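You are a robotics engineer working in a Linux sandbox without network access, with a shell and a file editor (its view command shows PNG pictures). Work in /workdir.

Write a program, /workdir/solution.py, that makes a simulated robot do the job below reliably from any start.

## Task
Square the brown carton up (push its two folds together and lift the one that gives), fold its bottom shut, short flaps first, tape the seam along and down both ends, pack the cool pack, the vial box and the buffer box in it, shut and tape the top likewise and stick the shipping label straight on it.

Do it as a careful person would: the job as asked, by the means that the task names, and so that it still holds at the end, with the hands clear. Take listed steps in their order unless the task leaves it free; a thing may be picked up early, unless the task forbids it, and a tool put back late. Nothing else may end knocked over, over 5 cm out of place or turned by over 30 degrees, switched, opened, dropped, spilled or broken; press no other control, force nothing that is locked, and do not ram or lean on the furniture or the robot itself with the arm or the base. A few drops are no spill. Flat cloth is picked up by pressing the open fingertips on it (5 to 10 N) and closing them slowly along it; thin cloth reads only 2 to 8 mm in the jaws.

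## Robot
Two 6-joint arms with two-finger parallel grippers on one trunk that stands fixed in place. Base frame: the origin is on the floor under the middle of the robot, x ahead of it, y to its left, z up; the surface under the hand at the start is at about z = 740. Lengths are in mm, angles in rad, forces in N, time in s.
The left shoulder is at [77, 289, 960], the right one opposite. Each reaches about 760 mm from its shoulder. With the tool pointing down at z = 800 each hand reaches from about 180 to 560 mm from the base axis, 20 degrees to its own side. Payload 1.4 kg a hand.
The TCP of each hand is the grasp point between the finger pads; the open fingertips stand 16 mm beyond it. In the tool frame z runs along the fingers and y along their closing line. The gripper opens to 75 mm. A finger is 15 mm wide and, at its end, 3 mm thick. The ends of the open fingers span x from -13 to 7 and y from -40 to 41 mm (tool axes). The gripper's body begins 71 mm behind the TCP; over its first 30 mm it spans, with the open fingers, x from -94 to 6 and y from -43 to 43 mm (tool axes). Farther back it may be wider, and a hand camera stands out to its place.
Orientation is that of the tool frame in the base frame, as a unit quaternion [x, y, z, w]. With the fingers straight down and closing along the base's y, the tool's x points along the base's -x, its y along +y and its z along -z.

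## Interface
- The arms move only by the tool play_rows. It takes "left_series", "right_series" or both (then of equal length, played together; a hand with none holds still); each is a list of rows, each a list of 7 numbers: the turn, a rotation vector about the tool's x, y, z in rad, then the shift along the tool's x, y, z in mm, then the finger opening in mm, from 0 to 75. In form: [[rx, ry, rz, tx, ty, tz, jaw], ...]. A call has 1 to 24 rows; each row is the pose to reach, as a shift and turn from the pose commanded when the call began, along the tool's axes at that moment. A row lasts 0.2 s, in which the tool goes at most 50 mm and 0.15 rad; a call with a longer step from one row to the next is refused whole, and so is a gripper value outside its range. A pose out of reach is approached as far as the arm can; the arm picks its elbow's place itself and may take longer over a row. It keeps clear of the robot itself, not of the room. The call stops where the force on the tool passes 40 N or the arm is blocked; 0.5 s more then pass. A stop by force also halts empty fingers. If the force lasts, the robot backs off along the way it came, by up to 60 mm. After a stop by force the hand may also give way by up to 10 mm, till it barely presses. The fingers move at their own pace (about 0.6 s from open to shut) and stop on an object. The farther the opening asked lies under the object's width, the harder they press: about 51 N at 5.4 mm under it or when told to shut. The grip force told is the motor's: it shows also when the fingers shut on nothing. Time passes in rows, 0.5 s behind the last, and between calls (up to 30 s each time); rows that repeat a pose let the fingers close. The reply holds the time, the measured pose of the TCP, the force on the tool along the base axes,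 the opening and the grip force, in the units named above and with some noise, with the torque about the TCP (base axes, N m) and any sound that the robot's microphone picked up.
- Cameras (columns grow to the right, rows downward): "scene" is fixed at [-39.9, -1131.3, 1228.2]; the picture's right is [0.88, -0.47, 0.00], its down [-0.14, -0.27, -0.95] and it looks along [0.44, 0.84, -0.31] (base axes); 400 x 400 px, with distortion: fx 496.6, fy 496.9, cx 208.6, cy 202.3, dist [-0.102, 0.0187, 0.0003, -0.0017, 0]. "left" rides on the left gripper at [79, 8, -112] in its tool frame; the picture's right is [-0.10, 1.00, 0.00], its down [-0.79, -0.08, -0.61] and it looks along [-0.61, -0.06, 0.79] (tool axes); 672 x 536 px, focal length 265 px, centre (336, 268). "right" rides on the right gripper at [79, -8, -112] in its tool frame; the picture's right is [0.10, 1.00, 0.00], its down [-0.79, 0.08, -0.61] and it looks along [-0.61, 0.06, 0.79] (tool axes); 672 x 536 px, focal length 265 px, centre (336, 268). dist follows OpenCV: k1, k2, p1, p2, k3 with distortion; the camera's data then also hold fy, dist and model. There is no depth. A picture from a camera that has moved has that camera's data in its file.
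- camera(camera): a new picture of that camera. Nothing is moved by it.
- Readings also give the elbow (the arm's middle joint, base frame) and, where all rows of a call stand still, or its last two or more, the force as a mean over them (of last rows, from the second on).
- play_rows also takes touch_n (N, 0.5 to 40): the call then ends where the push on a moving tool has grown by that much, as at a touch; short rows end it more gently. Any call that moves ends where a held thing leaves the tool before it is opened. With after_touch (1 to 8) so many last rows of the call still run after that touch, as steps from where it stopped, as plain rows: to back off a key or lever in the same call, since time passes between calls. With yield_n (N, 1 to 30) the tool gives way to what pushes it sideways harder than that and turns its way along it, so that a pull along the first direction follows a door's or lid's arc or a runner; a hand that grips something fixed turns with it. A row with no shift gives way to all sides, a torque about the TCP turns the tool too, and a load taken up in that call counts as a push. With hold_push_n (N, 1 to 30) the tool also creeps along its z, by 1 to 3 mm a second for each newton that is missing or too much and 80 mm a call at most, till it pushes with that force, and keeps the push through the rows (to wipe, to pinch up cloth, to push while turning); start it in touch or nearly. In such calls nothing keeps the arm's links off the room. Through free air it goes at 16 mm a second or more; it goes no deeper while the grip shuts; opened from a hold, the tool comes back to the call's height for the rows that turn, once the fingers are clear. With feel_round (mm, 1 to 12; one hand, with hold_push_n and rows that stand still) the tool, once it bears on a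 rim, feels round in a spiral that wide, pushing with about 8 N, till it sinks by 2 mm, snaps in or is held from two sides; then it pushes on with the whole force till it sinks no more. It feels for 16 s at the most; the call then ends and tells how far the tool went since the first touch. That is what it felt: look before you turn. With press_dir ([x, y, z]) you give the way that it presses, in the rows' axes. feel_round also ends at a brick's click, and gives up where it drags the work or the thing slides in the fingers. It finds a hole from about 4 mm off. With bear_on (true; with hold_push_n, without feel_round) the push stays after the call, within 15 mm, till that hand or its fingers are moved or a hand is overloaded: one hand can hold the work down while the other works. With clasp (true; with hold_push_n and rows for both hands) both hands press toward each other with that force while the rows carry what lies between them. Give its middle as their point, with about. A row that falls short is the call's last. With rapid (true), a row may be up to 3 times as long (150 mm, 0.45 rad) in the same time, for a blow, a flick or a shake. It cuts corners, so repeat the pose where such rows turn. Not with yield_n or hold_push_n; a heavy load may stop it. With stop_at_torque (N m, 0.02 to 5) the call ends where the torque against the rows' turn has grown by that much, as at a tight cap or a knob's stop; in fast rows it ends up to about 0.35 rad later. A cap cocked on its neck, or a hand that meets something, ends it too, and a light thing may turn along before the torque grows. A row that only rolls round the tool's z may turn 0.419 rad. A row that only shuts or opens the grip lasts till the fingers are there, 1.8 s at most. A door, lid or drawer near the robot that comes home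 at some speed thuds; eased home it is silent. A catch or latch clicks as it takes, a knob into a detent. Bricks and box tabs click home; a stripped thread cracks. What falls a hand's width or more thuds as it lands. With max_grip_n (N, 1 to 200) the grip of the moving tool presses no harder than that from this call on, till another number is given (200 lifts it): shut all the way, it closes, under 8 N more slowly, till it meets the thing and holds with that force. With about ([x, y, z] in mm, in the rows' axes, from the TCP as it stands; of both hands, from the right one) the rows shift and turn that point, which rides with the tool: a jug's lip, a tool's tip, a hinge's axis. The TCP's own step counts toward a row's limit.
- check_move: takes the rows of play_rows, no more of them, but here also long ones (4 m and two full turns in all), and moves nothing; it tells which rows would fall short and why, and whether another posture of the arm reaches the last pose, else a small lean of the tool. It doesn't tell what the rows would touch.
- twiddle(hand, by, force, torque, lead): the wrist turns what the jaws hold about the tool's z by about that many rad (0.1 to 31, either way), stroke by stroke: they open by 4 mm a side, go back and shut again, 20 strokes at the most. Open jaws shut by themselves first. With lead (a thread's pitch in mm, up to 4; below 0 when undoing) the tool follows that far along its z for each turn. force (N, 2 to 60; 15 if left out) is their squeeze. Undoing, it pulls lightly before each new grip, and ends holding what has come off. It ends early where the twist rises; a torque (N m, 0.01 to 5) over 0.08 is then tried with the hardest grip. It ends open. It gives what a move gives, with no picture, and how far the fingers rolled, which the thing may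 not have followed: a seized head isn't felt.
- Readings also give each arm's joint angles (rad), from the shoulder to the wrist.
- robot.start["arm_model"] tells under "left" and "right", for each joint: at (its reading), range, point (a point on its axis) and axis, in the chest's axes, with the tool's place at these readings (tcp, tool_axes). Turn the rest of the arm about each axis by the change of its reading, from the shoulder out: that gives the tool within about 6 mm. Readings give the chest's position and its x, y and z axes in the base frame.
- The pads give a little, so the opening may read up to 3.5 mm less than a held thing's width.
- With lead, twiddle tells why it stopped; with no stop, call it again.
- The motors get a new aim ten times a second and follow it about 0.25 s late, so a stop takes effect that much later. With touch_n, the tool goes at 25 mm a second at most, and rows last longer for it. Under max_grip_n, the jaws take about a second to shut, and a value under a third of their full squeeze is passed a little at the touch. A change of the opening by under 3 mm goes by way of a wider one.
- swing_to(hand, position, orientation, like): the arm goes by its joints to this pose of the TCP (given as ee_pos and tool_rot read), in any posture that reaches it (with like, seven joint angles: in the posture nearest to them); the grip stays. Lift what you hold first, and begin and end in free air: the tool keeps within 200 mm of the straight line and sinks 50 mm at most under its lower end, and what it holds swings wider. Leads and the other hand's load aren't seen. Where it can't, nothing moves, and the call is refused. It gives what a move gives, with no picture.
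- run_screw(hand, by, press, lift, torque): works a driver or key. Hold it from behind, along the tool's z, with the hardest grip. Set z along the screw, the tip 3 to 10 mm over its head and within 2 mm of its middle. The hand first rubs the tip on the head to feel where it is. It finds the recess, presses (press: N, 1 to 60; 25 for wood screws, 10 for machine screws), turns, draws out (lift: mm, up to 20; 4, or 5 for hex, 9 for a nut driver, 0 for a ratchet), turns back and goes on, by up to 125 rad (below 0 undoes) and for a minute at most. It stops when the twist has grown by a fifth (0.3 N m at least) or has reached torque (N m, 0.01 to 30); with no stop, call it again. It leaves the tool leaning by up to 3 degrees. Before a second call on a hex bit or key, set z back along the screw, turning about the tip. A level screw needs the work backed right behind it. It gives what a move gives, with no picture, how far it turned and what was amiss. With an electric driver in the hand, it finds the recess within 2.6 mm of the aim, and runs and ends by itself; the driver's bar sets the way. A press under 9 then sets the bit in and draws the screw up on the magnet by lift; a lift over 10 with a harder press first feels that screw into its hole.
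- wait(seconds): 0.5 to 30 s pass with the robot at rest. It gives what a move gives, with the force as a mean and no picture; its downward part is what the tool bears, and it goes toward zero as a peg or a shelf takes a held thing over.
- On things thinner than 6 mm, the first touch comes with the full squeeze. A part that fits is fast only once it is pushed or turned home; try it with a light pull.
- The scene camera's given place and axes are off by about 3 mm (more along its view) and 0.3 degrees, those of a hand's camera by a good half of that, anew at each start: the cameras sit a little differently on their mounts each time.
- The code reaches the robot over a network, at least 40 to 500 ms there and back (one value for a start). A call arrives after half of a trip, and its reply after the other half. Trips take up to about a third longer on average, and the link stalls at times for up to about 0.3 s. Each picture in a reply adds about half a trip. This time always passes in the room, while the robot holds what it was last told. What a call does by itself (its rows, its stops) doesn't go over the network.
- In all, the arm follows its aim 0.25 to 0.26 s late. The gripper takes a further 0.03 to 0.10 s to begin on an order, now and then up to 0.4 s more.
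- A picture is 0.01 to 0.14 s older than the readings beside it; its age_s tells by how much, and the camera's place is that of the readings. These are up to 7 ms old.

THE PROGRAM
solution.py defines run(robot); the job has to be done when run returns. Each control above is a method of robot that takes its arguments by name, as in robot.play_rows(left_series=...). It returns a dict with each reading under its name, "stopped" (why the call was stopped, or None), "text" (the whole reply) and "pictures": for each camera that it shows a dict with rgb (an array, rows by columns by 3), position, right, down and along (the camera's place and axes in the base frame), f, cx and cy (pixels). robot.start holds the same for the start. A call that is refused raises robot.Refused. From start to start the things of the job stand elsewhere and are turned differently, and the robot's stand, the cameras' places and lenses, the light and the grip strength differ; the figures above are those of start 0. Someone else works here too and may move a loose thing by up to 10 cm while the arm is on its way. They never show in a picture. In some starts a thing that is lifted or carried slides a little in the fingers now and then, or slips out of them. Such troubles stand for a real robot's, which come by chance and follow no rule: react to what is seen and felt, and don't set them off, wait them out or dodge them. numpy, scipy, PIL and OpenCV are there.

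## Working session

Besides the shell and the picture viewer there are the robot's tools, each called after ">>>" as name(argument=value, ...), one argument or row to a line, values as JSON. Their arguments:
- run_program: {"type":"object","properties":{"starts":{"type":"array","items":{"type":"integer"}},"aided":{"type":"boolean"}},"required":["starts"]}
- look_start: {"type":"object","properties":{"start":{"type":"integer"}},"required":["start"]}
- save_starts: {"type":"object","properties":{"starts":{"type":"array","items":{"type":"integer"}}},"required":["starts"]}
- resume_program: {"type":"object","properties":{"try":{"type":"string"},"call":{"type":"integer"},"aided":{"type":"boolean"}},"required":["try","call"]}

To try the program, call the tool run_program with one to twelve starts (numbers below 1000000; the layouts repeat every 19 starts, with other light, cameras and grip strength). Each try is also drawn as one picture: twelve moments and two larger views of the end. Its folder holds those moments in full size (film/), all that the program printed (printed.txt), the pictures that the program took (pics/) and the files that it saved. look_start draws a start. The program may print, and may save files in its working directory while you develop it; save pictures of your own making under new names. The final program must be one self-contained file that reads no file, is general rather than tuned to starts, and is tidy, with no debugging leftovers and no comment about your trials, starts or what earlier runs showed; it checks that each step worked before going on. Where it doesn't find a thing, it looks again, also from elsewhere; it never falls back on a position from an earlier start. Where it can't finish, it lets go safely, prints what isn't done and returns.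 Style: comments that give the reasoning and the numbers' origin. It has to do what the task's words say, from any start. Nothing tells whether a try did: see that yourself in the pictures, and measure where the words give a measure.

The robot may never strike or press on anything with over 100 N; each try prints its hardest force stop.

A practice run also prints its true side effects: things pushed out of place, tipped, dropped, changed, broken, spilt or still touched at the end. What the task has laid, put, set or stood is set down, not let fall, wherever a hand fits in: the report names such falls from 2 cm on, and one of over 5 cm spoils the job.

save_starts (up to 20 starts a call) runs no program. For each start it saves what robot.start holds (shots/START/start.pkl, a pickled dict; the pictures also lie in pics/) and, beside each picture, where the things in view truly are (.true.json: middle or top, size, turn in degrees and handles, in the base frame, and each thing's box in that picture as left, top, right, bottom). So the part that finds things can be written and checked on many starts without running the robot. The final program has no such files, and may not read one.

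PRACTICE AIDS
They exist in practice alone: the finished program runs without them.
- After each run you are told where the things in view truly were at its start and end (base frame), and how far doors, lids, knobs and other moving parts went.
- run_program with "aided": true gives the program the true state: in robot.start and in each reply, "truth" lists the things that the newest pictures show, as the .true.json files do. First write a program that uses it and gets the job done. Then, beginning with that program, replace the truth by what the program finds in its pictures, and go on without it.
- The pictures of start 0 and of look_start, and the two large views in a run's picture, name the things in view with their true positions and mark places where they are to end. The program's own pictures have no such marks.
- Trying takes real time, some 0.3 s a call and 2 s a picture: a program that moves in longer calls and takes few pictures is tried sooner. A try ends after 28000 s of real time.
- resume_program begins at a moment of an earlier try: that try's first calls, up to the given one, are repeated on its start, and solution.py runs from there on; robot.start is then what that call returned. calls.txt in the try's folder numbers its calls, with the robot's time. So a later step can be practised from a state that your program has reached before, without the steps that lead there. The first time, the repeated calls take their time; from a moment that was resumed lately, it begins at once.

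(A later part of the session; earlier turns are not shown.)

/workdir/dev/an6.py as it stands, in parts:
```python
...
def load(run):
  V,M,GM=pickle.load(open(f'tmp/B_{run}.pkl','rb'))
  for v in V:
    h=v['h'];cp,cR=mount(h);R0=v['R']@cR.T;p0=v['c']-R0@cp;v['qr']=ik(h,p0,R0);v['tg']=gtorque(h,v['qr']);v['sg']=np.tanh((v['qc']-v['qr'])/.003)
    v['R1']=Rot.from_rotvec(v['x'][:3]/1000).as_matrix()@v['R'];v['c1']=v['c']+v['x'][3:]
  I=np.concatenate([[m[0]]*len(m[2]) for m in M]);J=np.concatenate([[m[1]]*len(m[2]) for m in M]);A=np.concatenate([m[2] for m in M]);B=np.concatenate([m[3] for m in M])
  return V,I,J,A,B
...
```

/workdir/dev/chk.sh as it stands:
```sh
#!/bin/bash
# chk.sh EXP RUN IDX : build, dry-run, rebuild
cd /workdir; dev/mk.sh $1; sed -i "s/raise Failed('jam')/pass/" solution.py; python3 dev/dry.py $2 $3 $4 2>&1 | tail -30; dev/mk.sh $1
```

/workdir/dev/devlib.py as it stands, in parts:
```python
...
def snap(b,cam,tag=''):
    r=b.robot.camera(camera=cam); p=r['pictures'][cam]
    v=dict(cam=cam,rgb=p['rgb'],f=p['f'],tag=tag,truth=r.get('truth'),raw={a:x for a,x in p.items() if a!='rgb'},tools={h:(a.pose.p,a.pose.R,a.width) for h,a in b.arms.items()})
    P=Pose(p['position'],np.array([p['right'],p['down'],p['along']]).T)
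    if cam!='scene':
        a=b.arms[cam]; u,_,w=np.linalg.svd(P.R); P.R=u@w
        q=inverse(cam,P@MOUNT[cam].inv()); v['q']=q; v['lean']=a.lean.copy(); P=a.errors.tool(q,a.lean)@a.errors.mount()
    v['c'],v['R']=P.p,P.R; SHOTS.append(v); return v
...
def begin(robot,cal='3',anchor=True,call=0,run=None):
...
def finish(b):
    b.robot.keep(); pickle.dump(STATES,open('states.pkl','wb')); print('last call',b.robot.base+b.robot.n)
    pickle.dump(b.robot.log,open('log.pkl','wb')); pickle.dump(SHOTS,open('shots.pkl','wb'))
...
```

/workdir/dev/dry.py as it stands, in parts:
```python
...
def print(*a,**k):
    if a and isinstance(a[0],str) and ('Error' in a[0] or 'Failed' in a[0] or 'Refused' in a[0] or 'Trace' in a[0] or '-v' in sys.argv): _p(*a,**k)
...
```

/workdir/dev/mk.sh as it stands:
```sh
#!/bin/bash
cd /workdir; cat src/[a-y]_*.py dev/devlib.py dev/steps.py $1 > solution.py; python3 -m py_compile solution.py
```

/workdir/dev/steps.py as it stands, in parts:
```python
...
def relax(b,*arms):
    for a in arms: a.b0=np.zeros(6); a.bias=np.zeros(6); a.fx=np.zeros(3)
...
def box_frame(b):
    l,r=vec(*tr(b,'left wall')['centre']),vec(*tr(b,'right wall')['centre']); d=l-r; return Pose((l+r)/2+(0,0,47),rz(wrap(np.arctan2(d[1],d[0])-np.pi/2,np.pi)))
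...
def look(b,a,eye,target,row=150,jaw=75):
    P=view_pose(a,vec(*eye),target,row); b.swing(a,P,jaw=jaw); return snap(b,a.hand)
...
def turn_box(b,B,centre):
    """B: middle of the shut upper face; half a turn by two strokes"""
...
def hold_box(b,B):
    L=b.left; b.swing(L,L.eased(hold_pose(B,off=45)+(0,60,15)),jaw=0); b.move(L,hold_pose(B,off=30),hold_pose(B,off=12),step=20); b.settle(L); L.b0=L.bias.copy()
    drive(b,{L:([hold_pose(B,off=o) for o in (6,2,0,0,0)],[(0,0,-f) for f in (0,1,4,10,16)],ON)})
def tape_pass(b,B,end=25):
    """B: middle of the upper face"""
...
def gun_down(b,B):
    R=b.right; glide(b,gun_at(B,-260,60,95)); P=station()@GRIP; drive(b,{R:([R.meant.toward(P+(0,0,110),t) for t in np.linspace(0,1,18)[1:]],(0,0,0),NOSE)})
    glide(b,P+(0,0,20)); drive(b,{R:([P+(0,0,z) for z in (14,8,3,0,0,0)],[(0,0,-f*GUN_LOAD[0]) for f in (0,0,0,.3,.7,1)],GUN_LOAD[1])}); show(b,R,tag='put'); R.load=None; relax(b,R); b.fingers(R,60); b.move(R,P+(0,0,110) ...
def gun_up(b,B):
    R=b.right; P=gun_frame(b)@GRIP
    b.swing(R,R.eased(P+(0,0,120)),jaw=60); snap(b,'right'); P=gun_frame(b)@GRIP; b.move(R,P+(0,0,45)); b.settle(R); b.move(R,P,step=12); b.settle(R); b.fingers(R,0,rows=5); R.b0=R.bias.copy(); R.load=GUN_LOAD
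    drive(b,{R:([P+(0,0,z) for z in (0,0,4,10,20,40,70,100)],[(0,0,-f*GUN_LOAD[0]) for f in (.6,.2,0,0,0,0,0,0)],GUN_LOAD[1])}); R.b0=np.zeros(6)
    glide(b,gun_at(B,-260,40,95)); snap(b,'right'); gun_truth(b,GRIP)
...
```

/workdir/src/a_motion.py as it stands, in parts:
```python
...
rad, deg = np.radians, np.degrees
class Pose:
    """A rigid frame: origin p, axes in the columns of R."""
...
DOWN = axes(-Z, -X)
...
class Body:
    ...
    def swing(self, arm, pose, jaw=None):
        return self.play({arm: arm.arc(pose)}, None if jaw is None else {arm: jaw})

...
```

```bash
cd /workdir; cat dev/steps.py
```

```text
TIP=vec(-3,0,16)
def tr(b,k): return b.robot.truth['brown carton'+(' '+k if k else '')]
def lying_frame(b):
    t=tr(b,''); return Pose((*t['centre'][:2],TABLE),rz(rad(t['yaw']+90)))
def carry(a,q): return a.effort(q,(0,0,a.load[0]),a.load[1]) if getattr(a,'load',None) else 0
def drive(b,plans,jaws=None,**o):
    """plans: arm -> (poses, forces, at)"""
    rows={a:[] for a in plans}; bias={a:[] for a in plans}
    for a,(poses,forces,at) in plans.items():
        forces=np.broadcast_to(np.array(forces,float),(len(poses),3))
        for p,f in zip(poses,forces):
            q=a.errors.joints(p)
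            if joint_room(q)<0: raise Failed(f'{a.hand} unreachable {p.p}')
            rows[a].append(q); bias[a].append(getattr(a,'b0',0)+a.effort(q,f,at)+carry(a,q))
    return b.play(rows,jaws,bias,**o)
def track(b,plans,chunk=2,gain=.6,most=8,free=None,jaws=None,lag=99,**o):
    """like drive, but between short calls adds the force that the lag shows to be missing (not along `free`)"""
    n=len(next(iter(plans.values()))[0])
    i=waits=0
    while i<n:
        part={a:(p[i:i+chunk] if not waits else [p[i:i+chunk][-1]]*len(p[i:i+chunk]),np.broadcast_to(np.array(f,float),(n,3))[i:i+chunk]+getattr(a,'fx',0),at) for a,(p,f,at) in plans.items()}
        why=drive(b,part,jaws and {a:np.broadcast_to(j,n)[i:i+chunk] for a,j in jaws.items()},**o)
        if why: return why
        worst=0
        for a,(p,f,at) in part.items():
            T=np.array([load_torque(a.hand,a.q,forward(a.hand,a.q)@at,e) for e in np.eye(3)]); C=1000*(T/STIFFNESS)@T.T
            e=a.meant@at-a.pose@at
            if free is None: d=np.linalg.solve(C,e)
            else: U=np.linalg.svd([free])[2][1:]; d=U.T@np.linalg.solve(U@C@U.T,U@e)
            fx=getattr(a,'fx',0)+gain*d; a.fx=fx*min(1,most/np.linalg.norm(fx)); worst=max(worst,np.linalg.norm(e if free is None else U@e))
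        if worst>lag and waits<3: waits+=1
        else: i+=chunk; waits=0
def both(b,lp,rp,step=30,jaws=None,**o):
    return b.play({b.left:b.left.line(lp,step),b.right:b.right.line(rp,step)},jaws,**o)
def relax(b,*arms):
    for a in arms: a.b0=np.zeros(6); a.bias=np.zeros(6); a.fx=np.zeros(3)
def leaning(F,p,side=0,back=0,spin=0,tip=TIP):
    R=ry(-rad(back))@rx(-rad(side))@rz(rad(spin))@DOWN
    return F@Pose(vec(*p)-R@tip,R)
def drag(b,G):
    L,R=b.left,b.right; F=lying_frame(b)
    def P(F,a,z):
        p=F@(0,-75+110*SIDE[a.hand],0); return leaning(Pose(),(p[0],p[1],TABLE+z),12*SIDE[a.hand],5)
    b.play({a:a.arc(P(F,a,70)) for a in (L,R)},jaws={L:0,R:0}); both(b,[P(F,L,20)],[P(F,R,20)],15); b.settle(L,R); L.b0,R.b0=L.bias.copy(),R.bias.copy()
    drive(b,{a:([P(F,a,z) for z in (14,9,8,8,8)],[(0,0,-f) for f in (0,1,3,5,5)],TIP) for a in (L,R)})
    n=int(max(F.gap(G)[0]/10,F.gap(G)[1]/.05))+2; ts=np.r_[np.linspace(0,1,n)[1:],1,1]
    drive(b,{a:([P(F.toward(G,t),a,8) for t in ts],vec(0,0,-5)+2.5*unit(P(G,a,0).p-P(F,a,0).p),TIP) for a in (L,R)})
    drive(b,{a:([P(G,a,z) for z in (8,8,20,45,70)],[(0,0,-f) for f in (5,2,0,0,0)],TIP) for a in (L,R)}); relax(b,L,R); print('dragged',tr(b,'')['centre'],tr(b,'')['yaw'])
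def square(b,peak=150):
    L,R=b.left,b.right; F=lying_frame(b)
    rp=lambda p,t=6,back=8:leaning(F,p,t,back)
    b.play({L:L.arc(leaning(F,(3,120,60),45)),R:R.arc(rp((3,-280,60)))},jaws={L:0,R:0})
    both(b,[leaning(F,(3,120,12),45)],[rp((3,-280,12))],15); b.settle(L,R)
    stop=lambda tilt=45,d=(0,0,0):leaning(F,vec(3,116,-1)+d,tilt)
    both(b,[stop()],[rp((3,-272,1))],4)
    L.b0,R.b0=L.bias.copy(),R.bias.copy()
    drive(b,{L:([stop()]*3,[(0,0,0),(0,0,-6),(0,0,-12)],TIP)})
    A=(F.inv()@(L.pose@TIP))[1]-5
    span=lambda:np.linalg.norm(L.pose@TIP-R.pose@TIP)
    def go(poses,forces,at=TIP,ltilt=45,tag=''):
        forces=np.array(forces)
        drive(b,{R:(poses,forces@F.R.T,at),L:([stop(a) for a in np.ones(len(poses))*ltilt],[F.R@(0,-.7*f[1],-12) for f in forces],TIP)})
        if tag: show(b,R,tag=tag+' th %.1f span %.1f'%(th(b),span()))
    def lifted(ls,fs,tag=''):
        c=[rx(-rad(l))@vec(0,-376,0) for l in ls]
        go([rp(x+(3,A,1)) for x in c],[unit(-x)*f for x,f in zip(c,fs)],tag=tag)
    lifted([0]*4,[0,3,6,9]); lifted(np.linspace(0,8,8),[10]*8); lifted([8]*3,[13,16,16],'16'); last=span()
    for f in np.arange(19,35,3):
        lifted(8+vec(1.5,3,1.5,0,-1.5,0),[f]*6,str(f)); 
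        if span()<last-4: break
        last=span()
    A=(F.inv()@(L.pose@TIP))[1]-5
    def fold(t): t=rad(t); return vec(3,A-220-150*np.cos(t),3.5+150*np.sin(t))
    def force(t):
        return vec(0,np.interp(t,(25,35,50,70,90,105,120,150),(13,11,8,6,4,2.5,1.5,0)),-np.interp(t,(10,25,50,70,90,105,120,150),(2,3,4,5,7,9,9,7)))
    ts=np.linspace(25,46,7); go([rp(fold(t)+(0,-6,-4)) for t in ts],[force(t) for t in ts],tag='46')
    ts=np.linspace(43,12,8); go([rp(fold(t)+(0,-6,-4)) for t in ts],[force(t)*k for t,k in zip(ts,np.linspace(.6,0,8))])
    EDGE=vec(-28,0,-2)
    at=lambda t,off=0:finger(F,fold(t)+(-3,-3-off,2),np.interp(t,(30,105,150),(20,-8,-12)),-1,tip=EDGE)
    b.move(R,rp(fold(12)+(0,-25,10))); b.move(R,at(15,22)+(0,0,15),jaw=50); b.move(R,at(15,22),at(15,6),step=8); print('rest',th(b),tr(b,'')['centre'])
    def arc(ts,k=1):
        go([at(t) for t in ts],[force(t)*s for t,s in zip(ts,np.ones(len(ts))*k)],EDGE,np.interp(ts,(70,100),(45,50)),str(ts[-1]))
    arc([15]*4,[.2,.4,.6,.7])
    for a,c in ((17,46),(48,75),(78,108)): arc(np.arange(a,c+.1,3))
    b.play({L:L.line([stop(50,(0,25,8)),stop(50,(0,110,40)),stop(30,(0,130,130))],20)},biases={L:np.zeros(6)}); relax(b,L); print('free',th(b),tr(b,'')['centre'])
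    for ts in (np.linspace(110,130,8),np.linspace(132,peak,8)):
        drive(b,{R:([at(t) for t in ts],[F.R@force(t) for t in ts],EDGE)}); show(b,R,tag='th %.1f %s'%(th(b),tr(b,'')['centre'])); print(F.inv()@(R.pose@EDGE))
    ts=np.linspace(peak,84,18); drive(b,{R:([at(t) for t in ts],[F.R@force(t)*np.interp(t,(95,peak),(0,.7)) for t in ts],EDGE)})
    relax(b,R); b.move(R,R.meant+F.R@(0,-20,20),R.meant+F.R@(0,-60,70)); print('rest',carton_truth(b))
def clasp_pose(hand,C,phi,gap=0,beta=32):
    """C: frame at the middle between the end walls, y along the box"""
    s=SIDE[hand]; back=ry(rad(phi))@vec(0,s*np.cos(rad(beta)),np.sin(rad(beta)))
    R=axes(-back,vec(0,-s,0))
    return C@Pose(vec(0,s*(113.5+gap),0)-R@(-9,0,16),R)
def quarter(b,C,C2,top=165):
    L,R=b.left,b.right; arms=(L,R)
    P=lambda C,phi,gap=0:[clasp_pose(a.hand,C,phi,gap) for a in arms]
    a0,a1=-56,34
    u=P(C+(0,0,110),a0,45); b.play({L:L.arc(u[0]),R:R.arc(u[1])},jaws={L:75,R:75})
    u,v=P(C,a0,35),P(C,a0,10); both(b,[u[0],v[0]],[u[1],v[1]]); b.settle(L,R); L.b0,R.b0=L.bias.copy(),R.bias.copy()
    def go(seq):
        drive(b,{a:([clasp_pose(a.hand,c,phi,gap) for c,phi,gap,f in seq],[c.R@(0,-SIDE[a.hand]*f,0) for c,phi,gap,f in seq],TIP) for a in arms}); show(b,L,R)
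    go([(C,a0,g,f) for g,f in ((6,0),(2,0),(0,2),(0,4),(0,6),(0,7),(0,7))])
    H=Pose((*C.p[:2],TABLE+top),C.R); H2=Pose((*C2.p[:2],TABLE+top),C2.R)
    go([(C.toward(H,t),a0,0,7) for t in np.linspace(.1,1,6)]+[(H.toward(H2,t),a0+90*t,0,7) for t in np.linspace(.05,1,16)]); print(carton_truth(b))
    go([(H2.toward(C2+(0,0,-3),t),a1,0,7) for t in np.linspace(.15,1,8)])
    go([(C2,a1,g,f) for g,f in ((0,4),(0,1),(5,0),(15,0),(35,0))]); relax(b,L,R)
    u=P(C2+(0,0,60),a1-25,60); both(b,[u[0]],[u[1]]); print(carton_truth(b))
def finger(B,p,lean,side,out=None,tip=TIP):
    """hand leaning to its side by lean, the camera outward; tip at p in frame B"""
    R=rx(-side*rad(lean))@axes(-Z,side*Y)
    return B@Pose(vec(*p)-R@tip,R)
def box_frame(b):
    l,r=vec(*tr(b,'left wall')['centre']),vec(*tr(b,'right wall')['centre']); d=l-r; return Pose((l+r)/2+(0,0,47),rz(wrap(np.arctan2(d[1],d[0])-np.pi/2,np.pi)))
def flaps(b,end): return [tr(b,f'{k} {end} flap')['now'] for k in ('left','right','front','back')]
def short_flaps(b,B,peak,end,t0=0,hold=0,r=52):
    """B: frame in the middle of the open face at the short flaps' hinge height"""
    L,R=b.left,b.right; arms=(L,R); AT=vec(4,0,15)
    def at(a,t,off=0):
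        s=SIDE[a.hand]; t=rad(t); d=3.5+off
        return finger(B,(0,s*(110-r*np.sin(t)+d*np.cos(t)),r*np.cos(t)+d*np.sin(t)),np.interp(deg(t),(100,150),(32,22)),s,tip=AT)
    def force(a,t,k):
        f=k*np.interp(t,(t0,t0+45),(.5,3)); t=rad(min(t,110)); return B.R@(0,-SIDE[a.hand]*f*np.cos(t),-f*np.sin(t))
    b.play({a:a.arc(a.eased(at(a,0,25)+(0,0,20))) for a in arms},jaws={L:30,R:30}); both(b,[at(L,t0,15)],[at(R,t0,15)],15); b.settle(L,R); L.b0,R.b0=L.bias.copy(),R.bias.copy()
    def go(ts,k=1):
        drive(b,{a:([at(a,t) for t in ts],[force(a,t,k) for t in ts],AT) for a in arms})
    for a,c in ((t0,min(peak,70)),(min(peak,70),peak)):
        if c>a: go(np.linspace(a,c,int((c-a)/5)+2))
    print('peak',flaps(b,end),end=' ')
    while hold>0: b.take(b.robot.wait(seconds=min(hold,30))); hold-=30
    go(np.linspace(peak,max(peak-70,0),12),0)
    relax(b,L,R); both(b,[L.eased(at(L,0,25)+(0,0,20))],[R.eased(at(R,0,25)+(0,0,20))]); print('rest',flaps(b,end))
def bar_axes(az,slope,roll): return rz(rad(az))@ry(rad(slope))@rx(rad(roll))@ry(-rad(45))@axes(-Z,X)
def flap_point(s,t,r,d,y):
    t=rad(t); return vec(s*(75-r*np.sin(t)+d*np.cos(t)),y,3.7+r*np.cos(t)+d*np.sin(t))
ON=vec(-37,0,-11)
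def long_flaps(b,B,end,held=False,yn=68,yf=-10):
    L,R=b.left,b.right; MID=vec(-50,0,-24); AT={L:ON,R:vec(6,10,-16)}
    st=lambda:f'{flaps(b,end)} {th(b)} {box_frame(b).p} {deg(box_frame(b).yaw):.1f}'
    def bar(z,y=0):
        Q=rz(rad(22))@rx(rad(45))@axes(-Z,Y); return B@Pose(vec(2,y+8,z)-Q@MID,Q)
    def at(a,t,off=0):
        if a is L: Q=bar_axes(np.interp(t,(65,88),(-128,-135)),np.interp(t,(45,72,88),(17,12,4)),np.interp(t,(50,80),(35,28)))
        else: Q=ry(-rad(np.interp(t,(45,72),(39,43))))@rx(rad(40))@axes(-Z,-Y)
        s=-SIDE[a.hand]; return B@Pose(flap_point(s,t,75.8,2,yn if a is L else yf)+(s*off*.3,0,off)-Q@AT[a],Q)
    def force(a,t):
        return B.R@(SIDE[a.hand]*np.interp(t,(0,12,30,50,75),(2,4.5+(a is R),3+(a is R),2,0)),0,-np.interp(t,(0,30,50,75,90),(8,8,6,6,16 if a is L else 5))-(a is R))
    def go(ts,*arms):
        track(b,{a:([at(a,t) for t in ts],[force(a,t) for t in ts],AT[a]) for a in arms},chunk=3,gain=.5,most=4,free=Z); show(b,*arms,tag=f'{ts[-1]} '+st()+str([a.fx for a in arms]))
        if any(flaps(b,end)[2+(a is R)]<ts[-1]-25 for a in arms): raise Failed('jam')
    def touch(*arms): drive(b,{a:([at(a,0,o) for o in (8,3,0,0,0)],[force(a,0)*k*vec(k,1,1) for k in (0,.1,.4,.7,1)],AT[a]) for a in arms}); print('touch',st())
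    if held:
        b.play({R:R.arc(R.eased(bar(85,-170))),L:L.arc(L.eased(at(L,0,25)+(0,90,10)))},jaws={L:0,R:0})
        both(b,[L.eased(at(L,0,22)+(0,20,0)),at(L,0,14)],[R.eased(bar(75,-30)),bar(45)],20); b.settle(L,R); L.b0,R.b0=L.bias.copy(),R.bias.copy()
        zs=np.linspace(40,-18,10); drive(b,{R:([bar(z) for z in zs],[(0,0,-f) for f in np.interp(zs,(-18,25),(9,0))],MID)}); show(b,R,tag=st())
        touch(L); go(np.linspace(2,44,13),L)
        b.play({R:R.line([bar(0),bar(12,-5),bar(16,-110),R.eased(bar(30,-190)),R.eased(bar(85,-200))],15)},biases={R:np.zeros(6)}); relax(b,R); print('bar out',st())
        b.swing(R,R.eased(at(R,0,30)+(0,-110,15))); b.move(R,R.eased(at(R,0,30)),at(R,0,14),step=20); b.settle(R); R.b0=R.bias.copy()
        touch(R); go(np.linspace(2,44,10),R)
    else:
        b.play({a:a.arc(a.eased(at(a,0,30)+(0,100*SIDE[a.hand],15))) for a in (L,R)},jaws={L:0,R:0})
        both(b,[L.eased(at(L,0,30)),at(L,0,14)],[R.eased(at(R,0,30)),at(R,0,14)],20); b.settle(L,R); L.b0,R.b0=L.bias.copy(),R.bias.copy()
        touch(L,R); go(np.linspace(2,20,6),L,R); go(np.linspace(24,44,6),L,R)
    go(np.linspace(48,76,9),L,R); L.fx*=0; R.fx*=0
    ts=np.r_[np.linspace(78,90,6),90,90]; drive(b,{L:([at(L,t) for t in ts],[force(L,t) for t in ts],ON),R:([at(R,min(t,82)) for t in ts],(0,0,-4),AT[R])}); print(st())
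    drive(b,{R:([at(R,82,o) for o in (0,5,15,30)],[(0,0,-f) for f in (2,0,0,0)],TIP)}); relax(b,R); b.move(R,R.eased(R.meant+(0,-160,40))); show(b,L,tag=st())
def gun_frame(b):
    t=b.robot.truth['red tape gun']; return Pose((*t['centre'][:2],TABLE),rz(rad(t['yaw'])))
CARRY=Pose((-76,-18,28),DOWN); GRIP=Pose((-38,-18,28),axes(-Z,X)); ROLLER=vec(143,-52,29); NOSE=GRIP.inv()@ROLLER; RR=11.5
def gun_at(B,y,z,al,x=0):
    """tool pose with the roller's middle at (x,y,z) of frame B and the handle raised by al toward +y"""
    c,s=np.cos(rad(al)),np.sin(rad(al)); Q=np.array([[0,-c,-s],[0,-s,c],[-1,0,0]]).T
    return B@Pose(vec(x,y,z)-Q@ROLLER,Q)@GRIP
def pick_gun(b,grip):
    R=b.right; P=gun_frame(b)@grip
    b.swing(R,R.eased(P+(0,0,120)),jaw=60); snap(b,'right'); P=gun_frame(b)@grip; b.move(R,P+(0,0,45)); b.settle(R); b.move(R,P,step=12); b.settle(R); b.fingers(R,0,rows=5); show(b,R,tag='grip')
    b.move(R,P+(0,0,30),step=6); b.move(R,P+(0,0,90),step=20); show(b,R,tag='lifted'); snap(b,'right'); gun_truth(b,grip)
def gun_truth(b,grip):
    t=b.robot.truth['red tape gun']; G=(b.right.pose@grip.inv()).inv(); print('gun',t['yaw'],t['tilt'],G@t['centre']-(0,0,29),G@t['handles'][0]-(-93,-17,29))
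def put_gun(b,G,grip):
    R=b.right; P=G@grip; b.move(R,P+(0,0,90)); b.move(R,P+(0,0,25),step=20); b.move(R,P+(0,0,0),step=6); show(b,R,tag='put'); b.fingers(R,60); b.move(R,P+(0,0,110))
GUN_LOAD=(6.0,GRIP.inv()@vec(15,-5,25))
def roller(b,B): return B.inv()@(b.right.pose@NOSE)
def roll(b,B,seq,tag=''):
    """seq: (y,z,alpha,fy,fz)"""
    R=b.right; why=drive(b,{R:([gun_at(B,y,z,al) for y,z,al,fy,fz in seq],[B.R@(0,fy,fz) for y,z,al,fy,fz in seq],NOSE)})
    C=box_frame(b); print(f'#{b.robot.base+b.robot.n}',tag,vec(*seq[-1]),'at',roller(b,B),'F',R.force,'T',R.torque,'w%.1f'%R.width,'box',C.p,'%.1f'%deg(C.yaw),tr(b,'')['tilt'],flaps(b,MEMO.get('end','bottom'))[2:],why or '',*[f'{k}:{v}' for k,v in b.reply.items() if 'sound' in k or 'hear' in k])
def view_pose(a,eye,target,row=150,rolls=None):
    M=a.errors.mount(); ray=M.R@unit((0,row-267.5,264.8)); d=unit(vec(*target)-eye); best=None
    for r in rad(np.arange(-180,180,10) if rolls is None else vec(*rolls)):
        Q=rot(d*r)@axes(d,-Z+1e-3*-X)@axes(ray,X).T; P=Pose(vec(*eye)-Q@M.p,Q); s=min(a.room(P),.4)-.1*abs(r)
        if best is None or s>best[0]: best=(s,P)
    return best[1]
def look(b,a,eye,target,row=150,jaw=75):
    P=view_pose(a,vec(*eye),target,row); b.swing(a,P,jaw=jaw); return snap(b,a.hand)
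def rollq(b,B,seq):
    R=b.right; why=drive(b,{R:([gun_at(B,y,z,al) for y,z,al,fy,fz in seq],[B.R@(0,fy,fz) for y,z,al,fy,fz in seq],NOSE)})
    if why: raise Failed(why)
    return str(b.reply.get('heard',''))
def alpha(b,B):
    x=(B.inv()@b.right.pose@GRIP.inv()).R[:,0]; return deg(np.arctan2(-x[2],-x[1]))%360
def glide(b,P,n=None):
    R=b.right; g=R.meant.gap(P); n=n or int(max(g[0]/25,g[1]/.09))+2; return drive(b,{R:([R.meant.toward(P,t) for t in np.linspace(0,1,n)[1:]],(0,0,0),NOSE)})
def regrip(dx):
    global GRIP,NOSE,GUN_LOAD
    GRIP=Pose((-38-dx,-18,28),axes(-Z,X)); NOSE=GRIP.inv()@ROLLER; GUN_LOAD=(6.0,GRIP.inv()@vec(15,-5,25))
def against(Q,point,normal,depth):
    """pose with axes Q whose shut fingers reach `depth` below a wall's upper edge and touch it at `point`"""
    tip=vec((-10,-3,16),(-10,3,16),(6,-3,16),(6,3,16))@Q.T; root=vec((-90,-33,-66),(-90,33,-66),(6,-33,-66),(6,33,-66))@Q.T
    top=tip[:,2].min()+depth; k=(top-tip[:,2])/(root[:,2]-tip[:,2]); pts=np.r_[tip,tip+k[:,None]*(root-tip)]
    p=point-pts[4:].mean(0); return Pose(p-normal*((p+pts-point)@normal).min(),Q)
def turn_box(b,B,centre):
    """B: middle of the shut upper face; half a turn by two strokes"""
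    arms=(b.left,b.right); a0=B.yaw; mid=(B.p+np.r_[centre,B.p[2]])/2
    for C,D,turn,point,normal in ((B,mid,rad(105)-a0,vec(78.5,85,0),X),(Pose(mid,rz(rad(105))),np.r_[centre,B.p[2]],rad(75),vec(55,-113.5,0),-Y)):
        def at(a,t,off=0,up=0):
            s=SIDE[a.hand]; F=Pose(C.p+t*(D-C.p),rz(t*turn)@C.R); n=F.R@normal*s; p=F@(point*s)+n*off+Z*up
            return against(a.eased(Pose(p,rx(-s*rad(25))@DOWN),.25).R,p,n,22)
        b.play({a:a.arc(at(a,0,25,60)) for a in arms},jaws={a:0 for a in arms}); both(b,*[[at(a,0,18,30),at(a,0,15)] for a in arms],step=15); b.settle(*arms)
        both(b,*[[at(a,t) for t in np.linspace(0,1,int(turn/.09)+2)]+[at(a,1)]*2 for a in arms],step=12); b.settle(*arms,tries=1)
        both(b,*[[at(a,1,15),at(a,1,25,60)] for a in arms],step=15); relax(b,*arms); snap(b,'scene'); print('turned',box_frame(b).p,deg(box_frame(b).yaw))
def hold_pose(B,y=68,off=0): Q=bar_axes(-135,4,28); return B@Pose(vec(1,y,2+off)-Q@ON,Q)
def hold_box(b,B):
    L=b.left; b.swing(L,L.eased(hold_pose(B,off=45)+(0,60,15)),jaw=0); b.move(L,hold_pose(B,off=30),hold_pose(B,off=12),step=20); b.settle(L); L.b0=L.bias.copy()
    drive(b,{L:([hold_pose(B,off=o) for o in (6,2,0,0,0)],[(0,0,-f) for f in (0,1,4,10,16)],ON)})
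def tape_pass(b,B,end=25):
    """B: middle of the upper face"""
    L,R=b.left,b.right; al=95; W=-125
    glide(b,gun_at(B,-165,-20,al)); glide(b,gun_at(B,W-14,-52,al)); b.settle(R,within=2); R.b0=R.bias-carry(R,R.goal); print('ready',roller(b,B))
    seq=[(W-8,-52,0,0),(W-2,-52,.5,0),(W,-52,3,0),(W,-52,7,0),(W,-52,7.5,0)]+[(W,z,7.5,1.5) for z in np.linspace(-46,-12,6)]+[(W,-12,7.5,1.5),(W,-12,3,0),(W-3,-8,0,0),(W-3,6,0,0),(W+5,15,0,0),(W+15,17,0,0),(-104,15,0,0),(-104,12,0,-2),(-104,11.5,0,-6),(-104,11.5,0,-8),(-104,11.5,0,-8)]
    why=drive(b,{R:([gun_at(B,y,z,al) for y,z,fy,fz in seq],[B.R@(0,fy,fz) for y,z,fy,fz in seq],NOSE),L:([hold_pose(B)]*len(seq),[B.R@(0,-.4*fy,-24) for y,z,fy,fz in seq],ON)})
    print('wall',why,b.reply.get('heard'),roller(b,B),box_frame(b).p,R.width)
    print('top',rollq(b,B,[(y,11.5,al,1,-8) for y in np.linspace(-98,-45,10)]),roller(b,B),box_frame(b).p)
    drive(b,{L:([hold_pose(B,off=o) for o in (0,0,0,8,25)],[(0,0,-f) for f in (16,8,1,0,0)],ON)}); relax(b,L); b.move(L,L.eased(hold_pose(B,off=60)+(0,90,0)))
    print('top',rollq(b,B,[(y,11.5,al,1,-8) for y in np.linspace(-39,end,11)]),roller(b,B),box_frame(b).p)
    rollq(b,B,[(end,z,al,0,-f) for z,f in ((11.5,4),(12,0),(25,0),(45,0))]); relax(b,R); glide(b,gun_at(B,-140,70,al)); print('off',b.reply.get('heard'),box_frame(b).p,flaps(b,MEMO.get('end','bottom')))
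def station(): Q=rz(rad(70)); return Pose(vec(420,-400,TABLE)-Q@(37,8,0),Q)
def gun_down(b,B):
    R=b.right; glide(b,gun_at(B,-260,60,95)); P=station()@GRIP; drive(b,{R:([R.meant.toward(P+(0,0,110),t) for t in np.linspace(0,1,18)[1:]],(0,0,0),NOSE)})
    glide(b,P+(0,0,20)); drive(b,{R:([P+(0,0,z) for z in (14,8,3,0,0,0)],[(0,0,-f*GUN_LOAD[0]) for f in (0,0,0,.3,.7,1)],GUN_LOAD[1])}); show(b,R,tag='put'); R.load=None; relax(b,R); b.fingers(R,60); b.move(R,P+(0,0,110)); snap(b,'right'); print(gun_frame(b).p-station().p,deg(gun_frame(b).yaw))
def gun_up(b,B):
    R=b.right; P=gun_frame(b)@GRIP
    b.swing(R,R.eased(P+(0,0,120)),jaw=60); snap(b,'right'); P=gun_frame(b)@GRIP; b.move(R,P+(0,0,45)); b.settle(R); b.move(R,P,step=12); b.settle(R); b.fingers(R,0,rows=5); R.b0=R.bias.copy(); R.load=GUN_LOAD
    drive(b,{R:([P+(0,0,z) for z in (0,0,4,10,20,40,70,100)],[(0,0,-f*GUN_LOAD[0]) for f in (.6,.2,0,0,0,0,0,0)],GUN_LOAD[1])}); R.b0=np.zeros(6)
    glide(b,gun_at(B,-260,40,95)); snap(b,'right'); gun_truth(b,GRIP)
def wall_frame(b):
    l,r=vec(*tr(b,'left wall')['centre']),vec(*tr(b,'right wall')['centre']); d=l-r; return Pose((l+r)/2,rz(wrap(np.arctan2(d[1],d[0])-np.pi/2,np.pi)))
def item_pose(b,name):
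    t=b.robot.truth[name]; return Pose((*t['centre'][:2],t['foot_top_z'][0]),rz(rad(t['yaw']))),t['size']
def pack(b,name,B,x,y,floor,tilt,lean,tipz):
    """B: frame on the table under the box's middle; tipz: fingertips above the item's underside"""
    L=b.left; I,size=item_pose(b,name); G=Pose((0,0,tipz+16),axes(-Z,X))
    I=max((I,I@Pose(R=rz(np.pi))),key=lambda I:L.room(I@G+(0,0,20))); P=I@G
    b.swing(L,L.eased(P+(0,0,110)),jaw=75); b.move(L,L.eased(P+(0,0,45))); b.settle(L); b.move(L,P,step=12); b.settle(L); b.fingers(L,0,rows=5,max_grip_n=25); G=I.inv()@L.pose
    b.move(L,L.eased(P+(0,0,60)),step=15); b.move(L,L.eased(Pose((*P.p[:2],1000),P.R)),step=35)
    def at(k,up=0):
        Q=ry(-rad(tilt*k))@rx(-rad(lean*k))@rz(np.pi/2); return L.eased(B@Pose((x*k,y,floor+up+size[1]/2*abs(np.sin(rad(tilt*k)))),Q)@G,.12)
    b.swing(L,at(0,205-floor)); b.move(L,at(0,170-floor),at(0,140-floor),at(.2,115-floor),step=20); b.settle(L); show(b,L,tag='over')
    b.move(L,at(.6,45),at(.9,20),at(1,8),at(1,0),step=8); show(b,L,tag='down')
    b.fingers(L,L.width+6,rows=4,max_grip_n=200); b.move(L,at(.9,20),at(.6,45),at(.2,115-floor),step=12)
    b.move(L,at(0,150-floor),at(0,200-floor),step=25); relax(b,L); b.fingers(L,75); snap(b,'left'); W=wall_frame(b); t=b.robot.truth[name]; print(name,W.inv()@t['centre'],t['yaw'],t['tilt'],'box',W.p,deg(W.yaw),flaps(b,'top'))
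```

```bash
cd /workdir; cat dev/devlib.py; cat dev/e30.py; echo ----; cat dev/e32.py; echo ----; cat dev/dry.py; cat dev/hand.py; cat dev/e19.py; cat dev/e31.py; cat dev/e12.py
```

```text
import pickle, os, time
np.set_printoptions(precision=1,suppress=True,linewidth=170)
class Spy:
    """logs calls"""
    def __init__(s,robot): s.r=robot; s.start=robot.start; s.Refused=robot.Refused; s.log=[]; s.n=0; s.truth={}; s.note(robot.start,'start',{})
    def note(s,r,name,k):
        for t in r.get('truth') or []: s.truth[t['name']]=t
        d=dict(r); d['pictures']={c:{a:b for a,b in p.items() if a!='rgb'} for c,p in r.get('pictures',{}).items()}; d['call']=(name,k); s.log.append(d)
    body=None; base=0
    def keep(s):
        if s.body: STATES[s.base+s.n]={h:{k:np.copy(v) for k,v in vars(a).items() if k in('aim','goal','lean','bias','jaw','b0','fx')} for h,a in s.body.arms.items()}|{'truth':dict(s.truth),'memo':dict(MEMO)}
    def __getattr__(s,name):
        def f(**k):
            s.keep(); r=getattr(s.r,name)(**k); s.n+=1; s.note(r,name,k); [print('!!',s.base+s.n,a,r[a]) for a in r if 'leant' in a or 'out of reach' in a]; return r
        return f
SHOTS=[]; STATES={}; MEMO={}
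def snap(b,cam,tag=''):
    r=b.robot.camera(camera=cam); p=r['pictures'][cam]
    v=dict(cam=cam,rgb=p['rgb'],f=p['f'],tag=tag,truth=r.get('truth'),raw={a:x for a,x in p.items() if a!='rgb'},tools={h:(a.pose.p,a.pose.R,a.width) for h,a in b.arms.items()})
    P=Pose(p['position'],np.array([p['right'],p['down'],p['along']]).T)
    if cam!='scene':
        a=b.arms[cam]; u,_,w=np.linalg.svd(P.R); P.R=u@w
        q=inverse(cam,P@MOUNT[cam].inv()); v['q']=q; v['lean']=a.lean.copy(); P=a.errors.tool(q,a.lean)@a.errors.mount()
    v['c'],v['R']=P.p,P.R; SHOTS.append(v); return v
def carton_truth(b):
    T=b.robot.truth; o=[]
    for k in ('left wall','back wall','right wall'):
        if 'brown carton '+k in T: o.append('%s %.1f'%(k[0],T['brown carton '+k]['now']))
    for e in ('bottom','top'):
        o.append(e+' '+' '.join('%s%d'%(k[0],T[f'brown carton {k} {e} flap']['now']) for k in ('left','right','front','back') if f'brown carton {k} {e} flap' in T))
    for k in ('brown carton','brown carton inside'):
        if k in T: t=T[k]; o.append('%s %s y%d t%s'%(k[6:],t.get('centre',t.get('top')),t['yaw'],t.get('tilt')))
    return ' | '.join(o)
def show(b,*arms,tag=''):
    for a in arms:
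        print(f"#{b.robot.base+b.robot.n} {tag} {a.hand[0]} at",a.pose.p,'off',a.pose.p-a.meant.p,'turn',deg(rotvec(a.pose.R@a.meant.R.T)),'F',a.force,'w %.1f g %.0f'%(a.width,a.grip),b.reply['stopped'] or '',*[f'{k}:{v}' for k,v in b.reply.items() if 'sound' in k or 'hear' in k])
def begin(robot,cal='3',anchor=True,call=0,run=None):
    b=Body(Spy(robot)); b.robot.body=b; b.robot.base=call
    if run:
        S=pickle.load(open(f'/workdir/runs/{run}/states.pkl','rb'))[call]; anchor=False
        for h,a in b.arms.items(): vars(a).update(S[h]); a.jaw=float(a.jaw)
        b.robot.truth=S['truth']|b.robot.truth; MEMO.update(S['memo'])
    x=pickle.load(open(f'/workdir/tmp/cal_{cal}.pkl','rb'))
    for h in SIDE: b.arms[h].errors.x=x[h].copy()
    if anchor:
        for a in b.arms.values(): b.anchor(a)
    return b
def finish(b):
    b.robot.keep(); pickle.dump(STATES,open('states.pkl','wb')); print('last call',b.robot.base+b.robot.n)
    pickle.dump(b.robot.log,open('log.pkl','wb')); pickle.dump(SHOTS,open('shots.pkl','wb'))
def ortho(v,x0,x1,y0,y1,z,s=2,F=None):
    """picture: up = +x, left = +y (of frame F)"""
    xs=np.arange(x1,x0,-1/s);ys=np.arange(y1,y0,-1/s);A,B=np.meshgrid(xs,ys,indexing='ij')
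    W=np.dstack([A,B,np.full_like(A,z)]); W=W if F is None else F@W
    P=(W-v['c'])@v['R'];uv=P[...,:2]/np.maximum(P[...,2:],1)*v['f']+[335.5,267.5]
    return cv2.remap(v['rgb'],uv.astype(np.float32),None,cv2.INTER_CUBIC)
def th(b): return b.robot.truth['brown carton left wall']['now']
def tilted(F,p,tilt,side,tip=(-3,0,16),spin=0):
    """tool leaning to `side` (+1 left) by tilt deg, its tip at p in frame F"""
    R=rx(-side*rad(tilt))@rz(rad(spin))@DOWN
    return F@Pose(vec(*p)-R@tip,R)
def shift_item(b,name,dst,yaw2):
    L=b.left
    P=lambda p,y,z:Pose((p[0],p[1],z),rz(rad(y))@DOWN)
    for k in range(3):
        t=b.robot.truth[name]; src=t['centre']; yaw=wrap(t['yaw'],180)
        b.swing(L,P(src,yaw,860),jaw=75); snap(b,'left')
        if np.allclose(src,b.robot.truth[name]['centre'],atol=2): break
    b.move(L,P(src,yaw,800)); b.settle(L); b.move(L,P(src,yaw,764),step=12); b.fingers(L,0,rows=5,max_grip_n=25); show(b,L)
    b.move(L,P(src,yaw,840),P(dst,yaw2,840)); b.move(L,P(dst,yaw2,764),step=15); b.fingers(L,75,max_grip_n=200); b.move(L,P(dst,yaw2,860))
def run(robot):
    b=begin(robot,'7',call=147,run='045_start7');L,R=b.left,b.right
    try:
        B=Pose(*MEMO['B'])+(-4,0,0); R.load=GUN_LOAD; relax(b,R)
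        tape_pass(b,B); gun_down(b,B); print('call',b.robot.base+b.robot.n); snap(b,'scene')
        turn_box(b,box_frame(b)+(0,0,7),(390,10)); print('call',b.robot.base+b.robot.n)
        B=box_frame(b)+(-4,0,7); gun_up(b,B); hold_box(b,B); snap(b,'left'); tape_pass(b,B); gun_down(b,B)
        look(b,R,(330,-370,1000),(385,-113,880)); look(b,L,(330,370,1000),(385,113,880))
    except Exception as e: print(repr(e))
    finish(b)
----
def run(robot):
    b=begin(robot,'7',call=252,run='062_start7');L,R=b.left,b.right; MEMO['end']='top'
    try:
        for name,*a in (('cool pack',37,-2,7,21,0,11),('vial box',-21,-7,11,-9,4,26),('buffer box',-18,-2,48,-8,0,16)):
            W=wall_frame(b); pack(b,name,Pose((*W.p[:2],TABLE),W.R),*a); print('call',b.robot.base+b.robot.n)
        b.swing(L,Pose((330,330,1000),DOWN)); snap(b,'scene')
        short_flaps(b,box_frame(b),103,'top'); print('call',b.robot.base+b.robot.n); snap(b,'scene')
        long_flaps(b,box_frame(b),'top',held=True); print('call',b.robot.base+b.robot.n); snap(b,'scene')
    except Exception as e: print(repr(e))
    finish(b)
----
"""dry.py RUN [index]: plays solution.py on an ideal robot that starts from that run's logged state"""
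import sys,pickle,os
src=open('/workdir/solution.py').read(); exec(src)
log=pickle.load(open(f'/workdir/runs/{sys.argv[1]}/log.pkl','rb')); n=int(sys.argv[2]) if len(sys.argv)>2 else len(log)-1
class Fake:
    class Refused(Exception): pass
    def __init__(s):
        s.d={};T={}
        for d in log[:n+1]:
            s.d.update({k:v for k,v in d.items() if k not in('pictures','call','truth')})
            for t in d.get('truth') or []: T[t['name']]=t
        s.d['truth']=list(T.values()); s.d['stopped']=None; s.d['pictures']={}; s.start=dict(s.d); s.d['truth']=[]; s.t=0
        s.P={h:forward(h,np.delete(s.d[h+'_joint angles'],2)) for h in SIDE}
    def put(s,h,P):
        q=inverse(h,P); assert joint_room(q)>-0.01,(h,P.p); s.P[h]=P; s.d[h+'_joint angles']=np.insert(q,2,0).tolist()
    def play_rows(s,**k):
        for h in SIDE:
            rows=k.get(h+'_series')
            if rows is None: continue
            assert 1<=len(rows)<=24; P0=last=s.P[h]
            for r in rows:
                P=P0@Pose(r[3:6],rot(r[:3])); g=last.gap(P); assert g[0]<=50 and g[1]<=.15 and 0<=r[6]<=75,(g,r); s.put(h,P); last=P
            s.d[h+'_width']=max(rows[-1][6],22); m=len(rows)
        s.t+=.2*m+.8; return dict(s.d)
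    def swing_to(s,hand,position,orientation,like=None): s.put(hand,Pose(position,Rotation.from_quat(orientation).as_matrix())); return dict(s.d)
    def wait(s,seconds): s.t+=seconds; return dict(s.d)
    def camera(s,camera):
        C=s.P[camera]@MOUNT[camera] if camera!='scene' else Pose()
        return dict(s.d,pictures={camera:dict(rgb=np.zeros((536,672,3),np.uint8),f=265,position=C.p,right=C.R[:,0],down=C.R[:,1],along=C.R[:,2])})
os.chdir('/workdir/tmp'); show=lambda *a,**k:None; _p=print
def print(*a,**k):
    if a and isinstance(a[0],str) and ('Error' in a[0] or 'Failed' in a[0] or 'Refused' in a[0] or 'Trace' in a[0] or '-v' in sys.argv): _p(*a,**k)
f=Fake(); run(f); _p('dry ok, t=%.0f'%f.t)
def hand_cloud(jaw=0):
    P=[]
    for z in np.arange(16,-67,-6.):
        k=(16-z)/82
        for x in np.linspace(-10-80*k,6,int(2+12*k)):
            for s in (-1,1):
                for y in (0,3+30*k): P.append((x,s*(jaw/2+y),z))
    for z in (-71,-85):
        for x in np.linspace(-90,6,9):
            for y in np.linspace(-50,50,9): P.append((x,y,z))
    for z in np.arange(-90,-200,-12.):
        for a in np.arange(12)*np.pi/6: P.append((-44+35*np.cos(a),35*np.sin(a),z))
    for x in np.linspace(62,105,5):
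        for y in np.linspace(-22,22,4):
            for z in np.linspace(-99,-145,5): P.append((x,y,z))
    for x in np.linspace(0,60,6):
        for y in (-12,12): P.append((x,y,-135))
    return np.array(P)
from scipy.spatial import cKDTree
def clearance(A,B,ja=0,jb=0):
    a,c=A@hand_cloud(ja),B@hand_cloud(jb); d,i=cKDTree(a).query(c); k=d.argmin(); return d[k],hand_cloud(ja)[i[k]],hand_cloud(jb)[k]
def seg(a,b,r,n=None):
    n=n or int(np.linalg.norm(b-a)/15)+2; return np.c_[np.linspace(a,b,n),np.full(n,r)]
def arm_balls(hand,q,jaw=0):
    (S,E,W4,W5),T=chain(hand,q); up=unit(E-S); side=unit(np.cross(Z,S-arm_base(hand))); fore=rot(side*(q[2]))@up; knee=W4-245*fore
    H=T@hand_cloud(jaw)
    return np.vstack([seg(arm_base(hand)-(0,0,70),arm_base(hand),50),seg(S,E,42),seg(E,knee,45),seg(knee,W4,36),seg(W4,W5,42),np.c_[H,np.full(len(H),2)]])
def gun_balls(G):
    P=[seg(vec(-143,-18,29),vec(-25,-18,29),19),seg(vec(143,-52,14),vec(143,-52,44),13),seg(vec(143,-52,3),vec(0,-20,3),8)]
    for a in np.arange(12)*np.pi/6: P.append(seg(vec(37+42*np.cos(a),8+42*np.sin(a),14),vec(37+42*np.cos(a),8+42*np.sin(a),44),13))
    P=np.vstack(P); return np.c_[G@P[:,:3],P[:,3]]
def gap(A,B):
    D=np.linalg.norm(A[:,None,:3]-B[None,:,:3],axis=2)-A[:,None,3]-B[None,:,3]; return D.min()
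def platform_gap(A):
    A=A[8:]; d=np.maximum(np.abs(A[:,:3]-(30,0,876))-(100,380,17),0); return (np.linalg.norm(d,axis=1)-A[:,3]).min()
def run(robot):
    b=begin(robot,'7',call=107,run='044_start7');L,R=b.left,b.right
    try:
        B=box_frame(b)+(0,0,7); MEMO['B']=(B.p,B.R); print(B.p,deg(B.yaw))
        pick_gun(b,CARRY); Q=rz(rad(70)); G=Pose(vec(420,-400,TABLE)-Q@(37,8,0),Q); put_gun(b,G,CARRY)
        b.robot.truth['red tape gun']=dict(b.robot.truth['red tape gun'],centre=list(G.p),yaw=70)
        pick_gun(b,GRIP); b.move(R,R.eased(R.meant+(0,0,130)))
        b.swing(R,gun_at(B,-220,30,90)); b.settle(R); show(b,R,tag='ready'); snap(b,'right'); snap(b,'scene'); gun_truth(b,GRIP)
    except Exception as e: print(repr(e))
    finish(b)
def run(robot):
    b=begin(robot,'7',call=228,run='061_start7');L,R=b.left,b.right
    try:
        quarter(b,wall_frame(b),Pose((390,20,TABLE+78.5))); snap(b,'scene'); print(wall_frame(b).p,deg(wall_frame(b).yaw))
        quarter(b,wall_frame(b),Pose((380,45,TABLE+54))); snap(b,'scene'); print(wall_frame(b).p,deg(wall_frame(b).yaw),'call',b.robot.base+b.robot.n)
        b.swing(R,Pose((330,-330,1000),DOWN))
        for name,x,floor,tilt,tipz in (('cool pack',0,7,0,7),('vial box',-17,7,12,19),('buffer box',-15,47,4,14)):
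            W=wall_frame(b); pack(b,name,Pose((*W.p[:2],TABLE),W.R),x,floor,tilt,tipz); print('call',b.robot.base+b.robot.n)
    except Exception as e: print(repr(e))
    finish(b)
def run(robot):
    b=begin(robot,'7');L,R=b.left,b.right
    try:
        drag(b,Pose((375,20,TABLE)))
        square(b); snap(b,'scene'); print(carton_truth(b))
        F=lying_frame(b); print('flip from call',b.robot.n)
        if abs(th(b)-90)<12:
            quarter(b,F+(0,0,76.5),Pose((390,0,TABLE+126.5))); snap(b,'scene')
    except Exception as e: print(repr(e))
    finish(b)
```

```bash
cd /workdir; cat > dev/e33.py <<'E'
def run(robot):
    b=begin(robot,'7',call=360,run='063_start7');L,R=b.left,b.right
    try:
        B=box_frame(b)+(-4,0,7); print(B.p,deg(B.yaw)); relax(b,R)
        gun_up(b,B); tape_pass(b,B); gun_down(b,B); print('call',b.robot.base+b.robot.n); snap(b,'scene')
        turn_box(b,box_frame(b)+(0,0,7),(390,20)); print('call',b.robot.base+b.robot.n)
        B=box_frame(b)+(-4,0,7); gun_up(b,B); hold_box(b,B); snap(b,'left'); tape_pass(b,B); gun_down(b,B); print('call',b.robot.base+b.robot.n)
        look(b,R,(330,-330,960),(385,-93,820)); look(b,L,(330,370,960),(385,133,820)); look(b,L,(330,60,1080),(385,20,846)); b.swing(L,Pose((300,330,1000),DOWN))
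        look(b,R,(420,-330,1000),b.robot.truth['shipping label']['centre'] if 'shipping label' in b.robot.truth else (560,-330,815))
    except Exception as e: print(repr(e))
    finish(b)
E
dev/chk.sh dev/e33.py 063_start7 108; python3 - <<'E'
import json
for t in json.load(open('/workdir/shots/7/pics/000_scene.true.json')) if True else []:
    pass
E
ls shots/7 shots/7/pics
```

```text
dry ok, t=213
shots/7:
pics
start.pkl

shots/7/pics:
000_left.json
000_left.png
000_left.true.json
000_right.json
000_right.png
000_right.true.json
000_scene.json
000_scene.png
000_scene.true.json
```

>>> resume_program(
  try="063_start7",
  call=360,
  aided=true,
)

```text
start 7: the program ran to its end; ended at 830 s after 60 calls; force stops 0; side effects: sh gun is still touched; picture: runs/064_start7/film.png
truly, at the start (base frame, mm): brown carton middle [415.0, 75.0, 742.0], turned -90.0 degrees; cool pack middle [554.0, 380.0, 752.0], turned 157.0 degrees; brown carton inside top [370.0, 75.0, 818.0], turned -90.0 degrees; vial box middle [370.0, 260.0, 760.0], turned -2.0 degrees; buffer box middle [502.0, 255.0, 758.0], turned -47.0 degrees; shipping label middle [600.0, -225.0, 815.0], turned -90.0 degrees; brown carton back bottom flap middle [326.0, -75.0, 751.0], turned to 0.0 degrees (shut 90.0, open 0.0); brown carton left bottom flap middle [330.0, 110.0, 748.0], turned to 0.0 degrees (shut 90.0, open 0.0); brown carton back wall middle [415.0, -75.0, 751.0], turned to 178.0 degrees (shut 90.0, open 0.0); brown carton front bottom flap middle [326.0, 75.0, 742.0], turned to 0.0 degrees (shut 90.0, open 0.0); brown carton left wall middle [415.0, 110.0, 748.0], turned to 2.0 degrees (shut 90.0, open 0.0); brown carton back top flap middle [504.0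, -75.0, 751.0], turned to 0.0 degrees (shut 90.0, open 0.0); brown carton left top flap middle [500.0, 110.0, 748.0], turned to 0.0 degrees (shut 90.0, open 0.0); brown carton front top flap middle [504.0, 75.0, 742.0], turned to 0.0 degrees (shut 90.0, open 0.0); red tape gun middle [439.0, -351.0, 769.0], turned 10.0 degrees; label feeder middle [626.0, -225.0, 777.0], turned -90.0 degrees
truly, at the end (base frame, mm): brown carton middle [519.0, -15.0, 792.0], turned -125.0 degrees; cool pack middle [431.0, 51.0, 759.0], turned -125.0 degrees; shipping label middle [600.0, -225.0, 815.0], turned -90.0 degrees; red tape gun middle [423.0, -436.0, 872.0], turned 69.0 degrees; brown carton back wall middle [393.0, 72.0, 792.0], turned to 90.8 degrees (shut 90.0, open 0.0); brown carton back top flap middle [424.0, 50.0, 843.0], turned to 90.1 degrees (shut 90.0, open 0.0); brown carton left top flap middle [499.0, 88.0, 839.0], turned to 89.9 degrees (shut 90.0, open 0.0); brown carton right top flap middle [413.0, -31.0, 839.0], turned to 89.9 degrees (shut 90.0, open 0.0); brown carton left wall middle [521.0, 120.0, 792.0], turned to 89.2 degrees (shut 90.0, open 0.0); brown carton front top flap middle [488.0, 7.0, 843.0], turned to 90.2 degrees (shut 90.0, open 0.0); rotor bucket middle [575.0, -650.0, 784.0], turned -95.0 degrees; brown carton right wall middle [391.0, -63.0, 792.0], turned to 89.2 degrees (shut 90.0, open 0.0); rotor bucket middle [575.0, -733.0, 784.0], turned -90.0 degrees; label feeder middle [626.0, -225.0, 777.0], turned -90.0 degrees; rotor yoke middle [405.0, -805.0, 755.0], turned -88.0 degrees; rotor bucket middle [575.0, -816.0, 784.0], turned -85.0 degrees
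truly, parts that move: brown carton back bottom flap turns from 90 (shut) to 0 (open) degrees: 0 at the start, 0 to 0 on the way, 0 at the end; brown carton left bottom flap turns from 90 (shut) to 0 (open) degrees: 0 at the start, 0 to 91.2 on the way, 89.7 at the end; brown carton back wall turns from 90 (shut) to 0 (open) degrees: 178 at the start, 90.8 to 178 on the way, 90.8 at the end; brown carton front bottom flap turns from 90 (shut) to 0 (open) degrees: 0 at the start, 0 to 0 on the way, 0 at the end; brown carton left wall turns from 90 (shut) to 0 (open) degrees: 2 at the start, 2 to 89.2 on the way, 89.2 at the end; brown carton back top flap turns from 90 (shut) to 0 (open) degrees: 0 at the start, -2.8 to 90.3 on the way, 90.1 at the end; brown carton left top flap turns from 90 (shut) to 0 (open) degrees: 0 at the start, 0 to 101.5 on the way, 89.9 at the end; brown carton front top flap turns from 90 (shut) to 0 (open) degrees: 0 at the start, 0 to 90.3 on the way, 90.2 at the end
[382.5  41.5 846. ] -1.284443521800791
gun 80.0 91 [ 1.3 -0.2  4.5] [0.4 0.6 5.7]
ready [  -0.1 -138.3  -50.9]
wall None rip, rip, rip [  -2.1 -106.7    7.5] [386.5  42.  839. ] 21.6
top rip, rip [ -1.5 -44.5   8.7] [386.5  42.  839. ]
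top rip, rip [-0.8 25.7  7.4] [386.  42. 839.]
off snap [386.  42. 839.] [90.0, 90.0, 90.3, 90.3]
#385 put r at [ 419.9 -479.3  767.9] off [ 1.5 -0.2 -0.1] turn [-0.  -0.8 -0.3] F [-3.2  3.6  2.1] w 21.6 g 57 
[4.1 3.5 0. ] 69.0
call 388
turned [377.5  29.  839. ] -78.6397639572427
turned [456.   28.5 839. ] -35.38932033090652
call 410
Failed('right unreachable [ 293.7 -258.8 1036.7]')
last call 420
```

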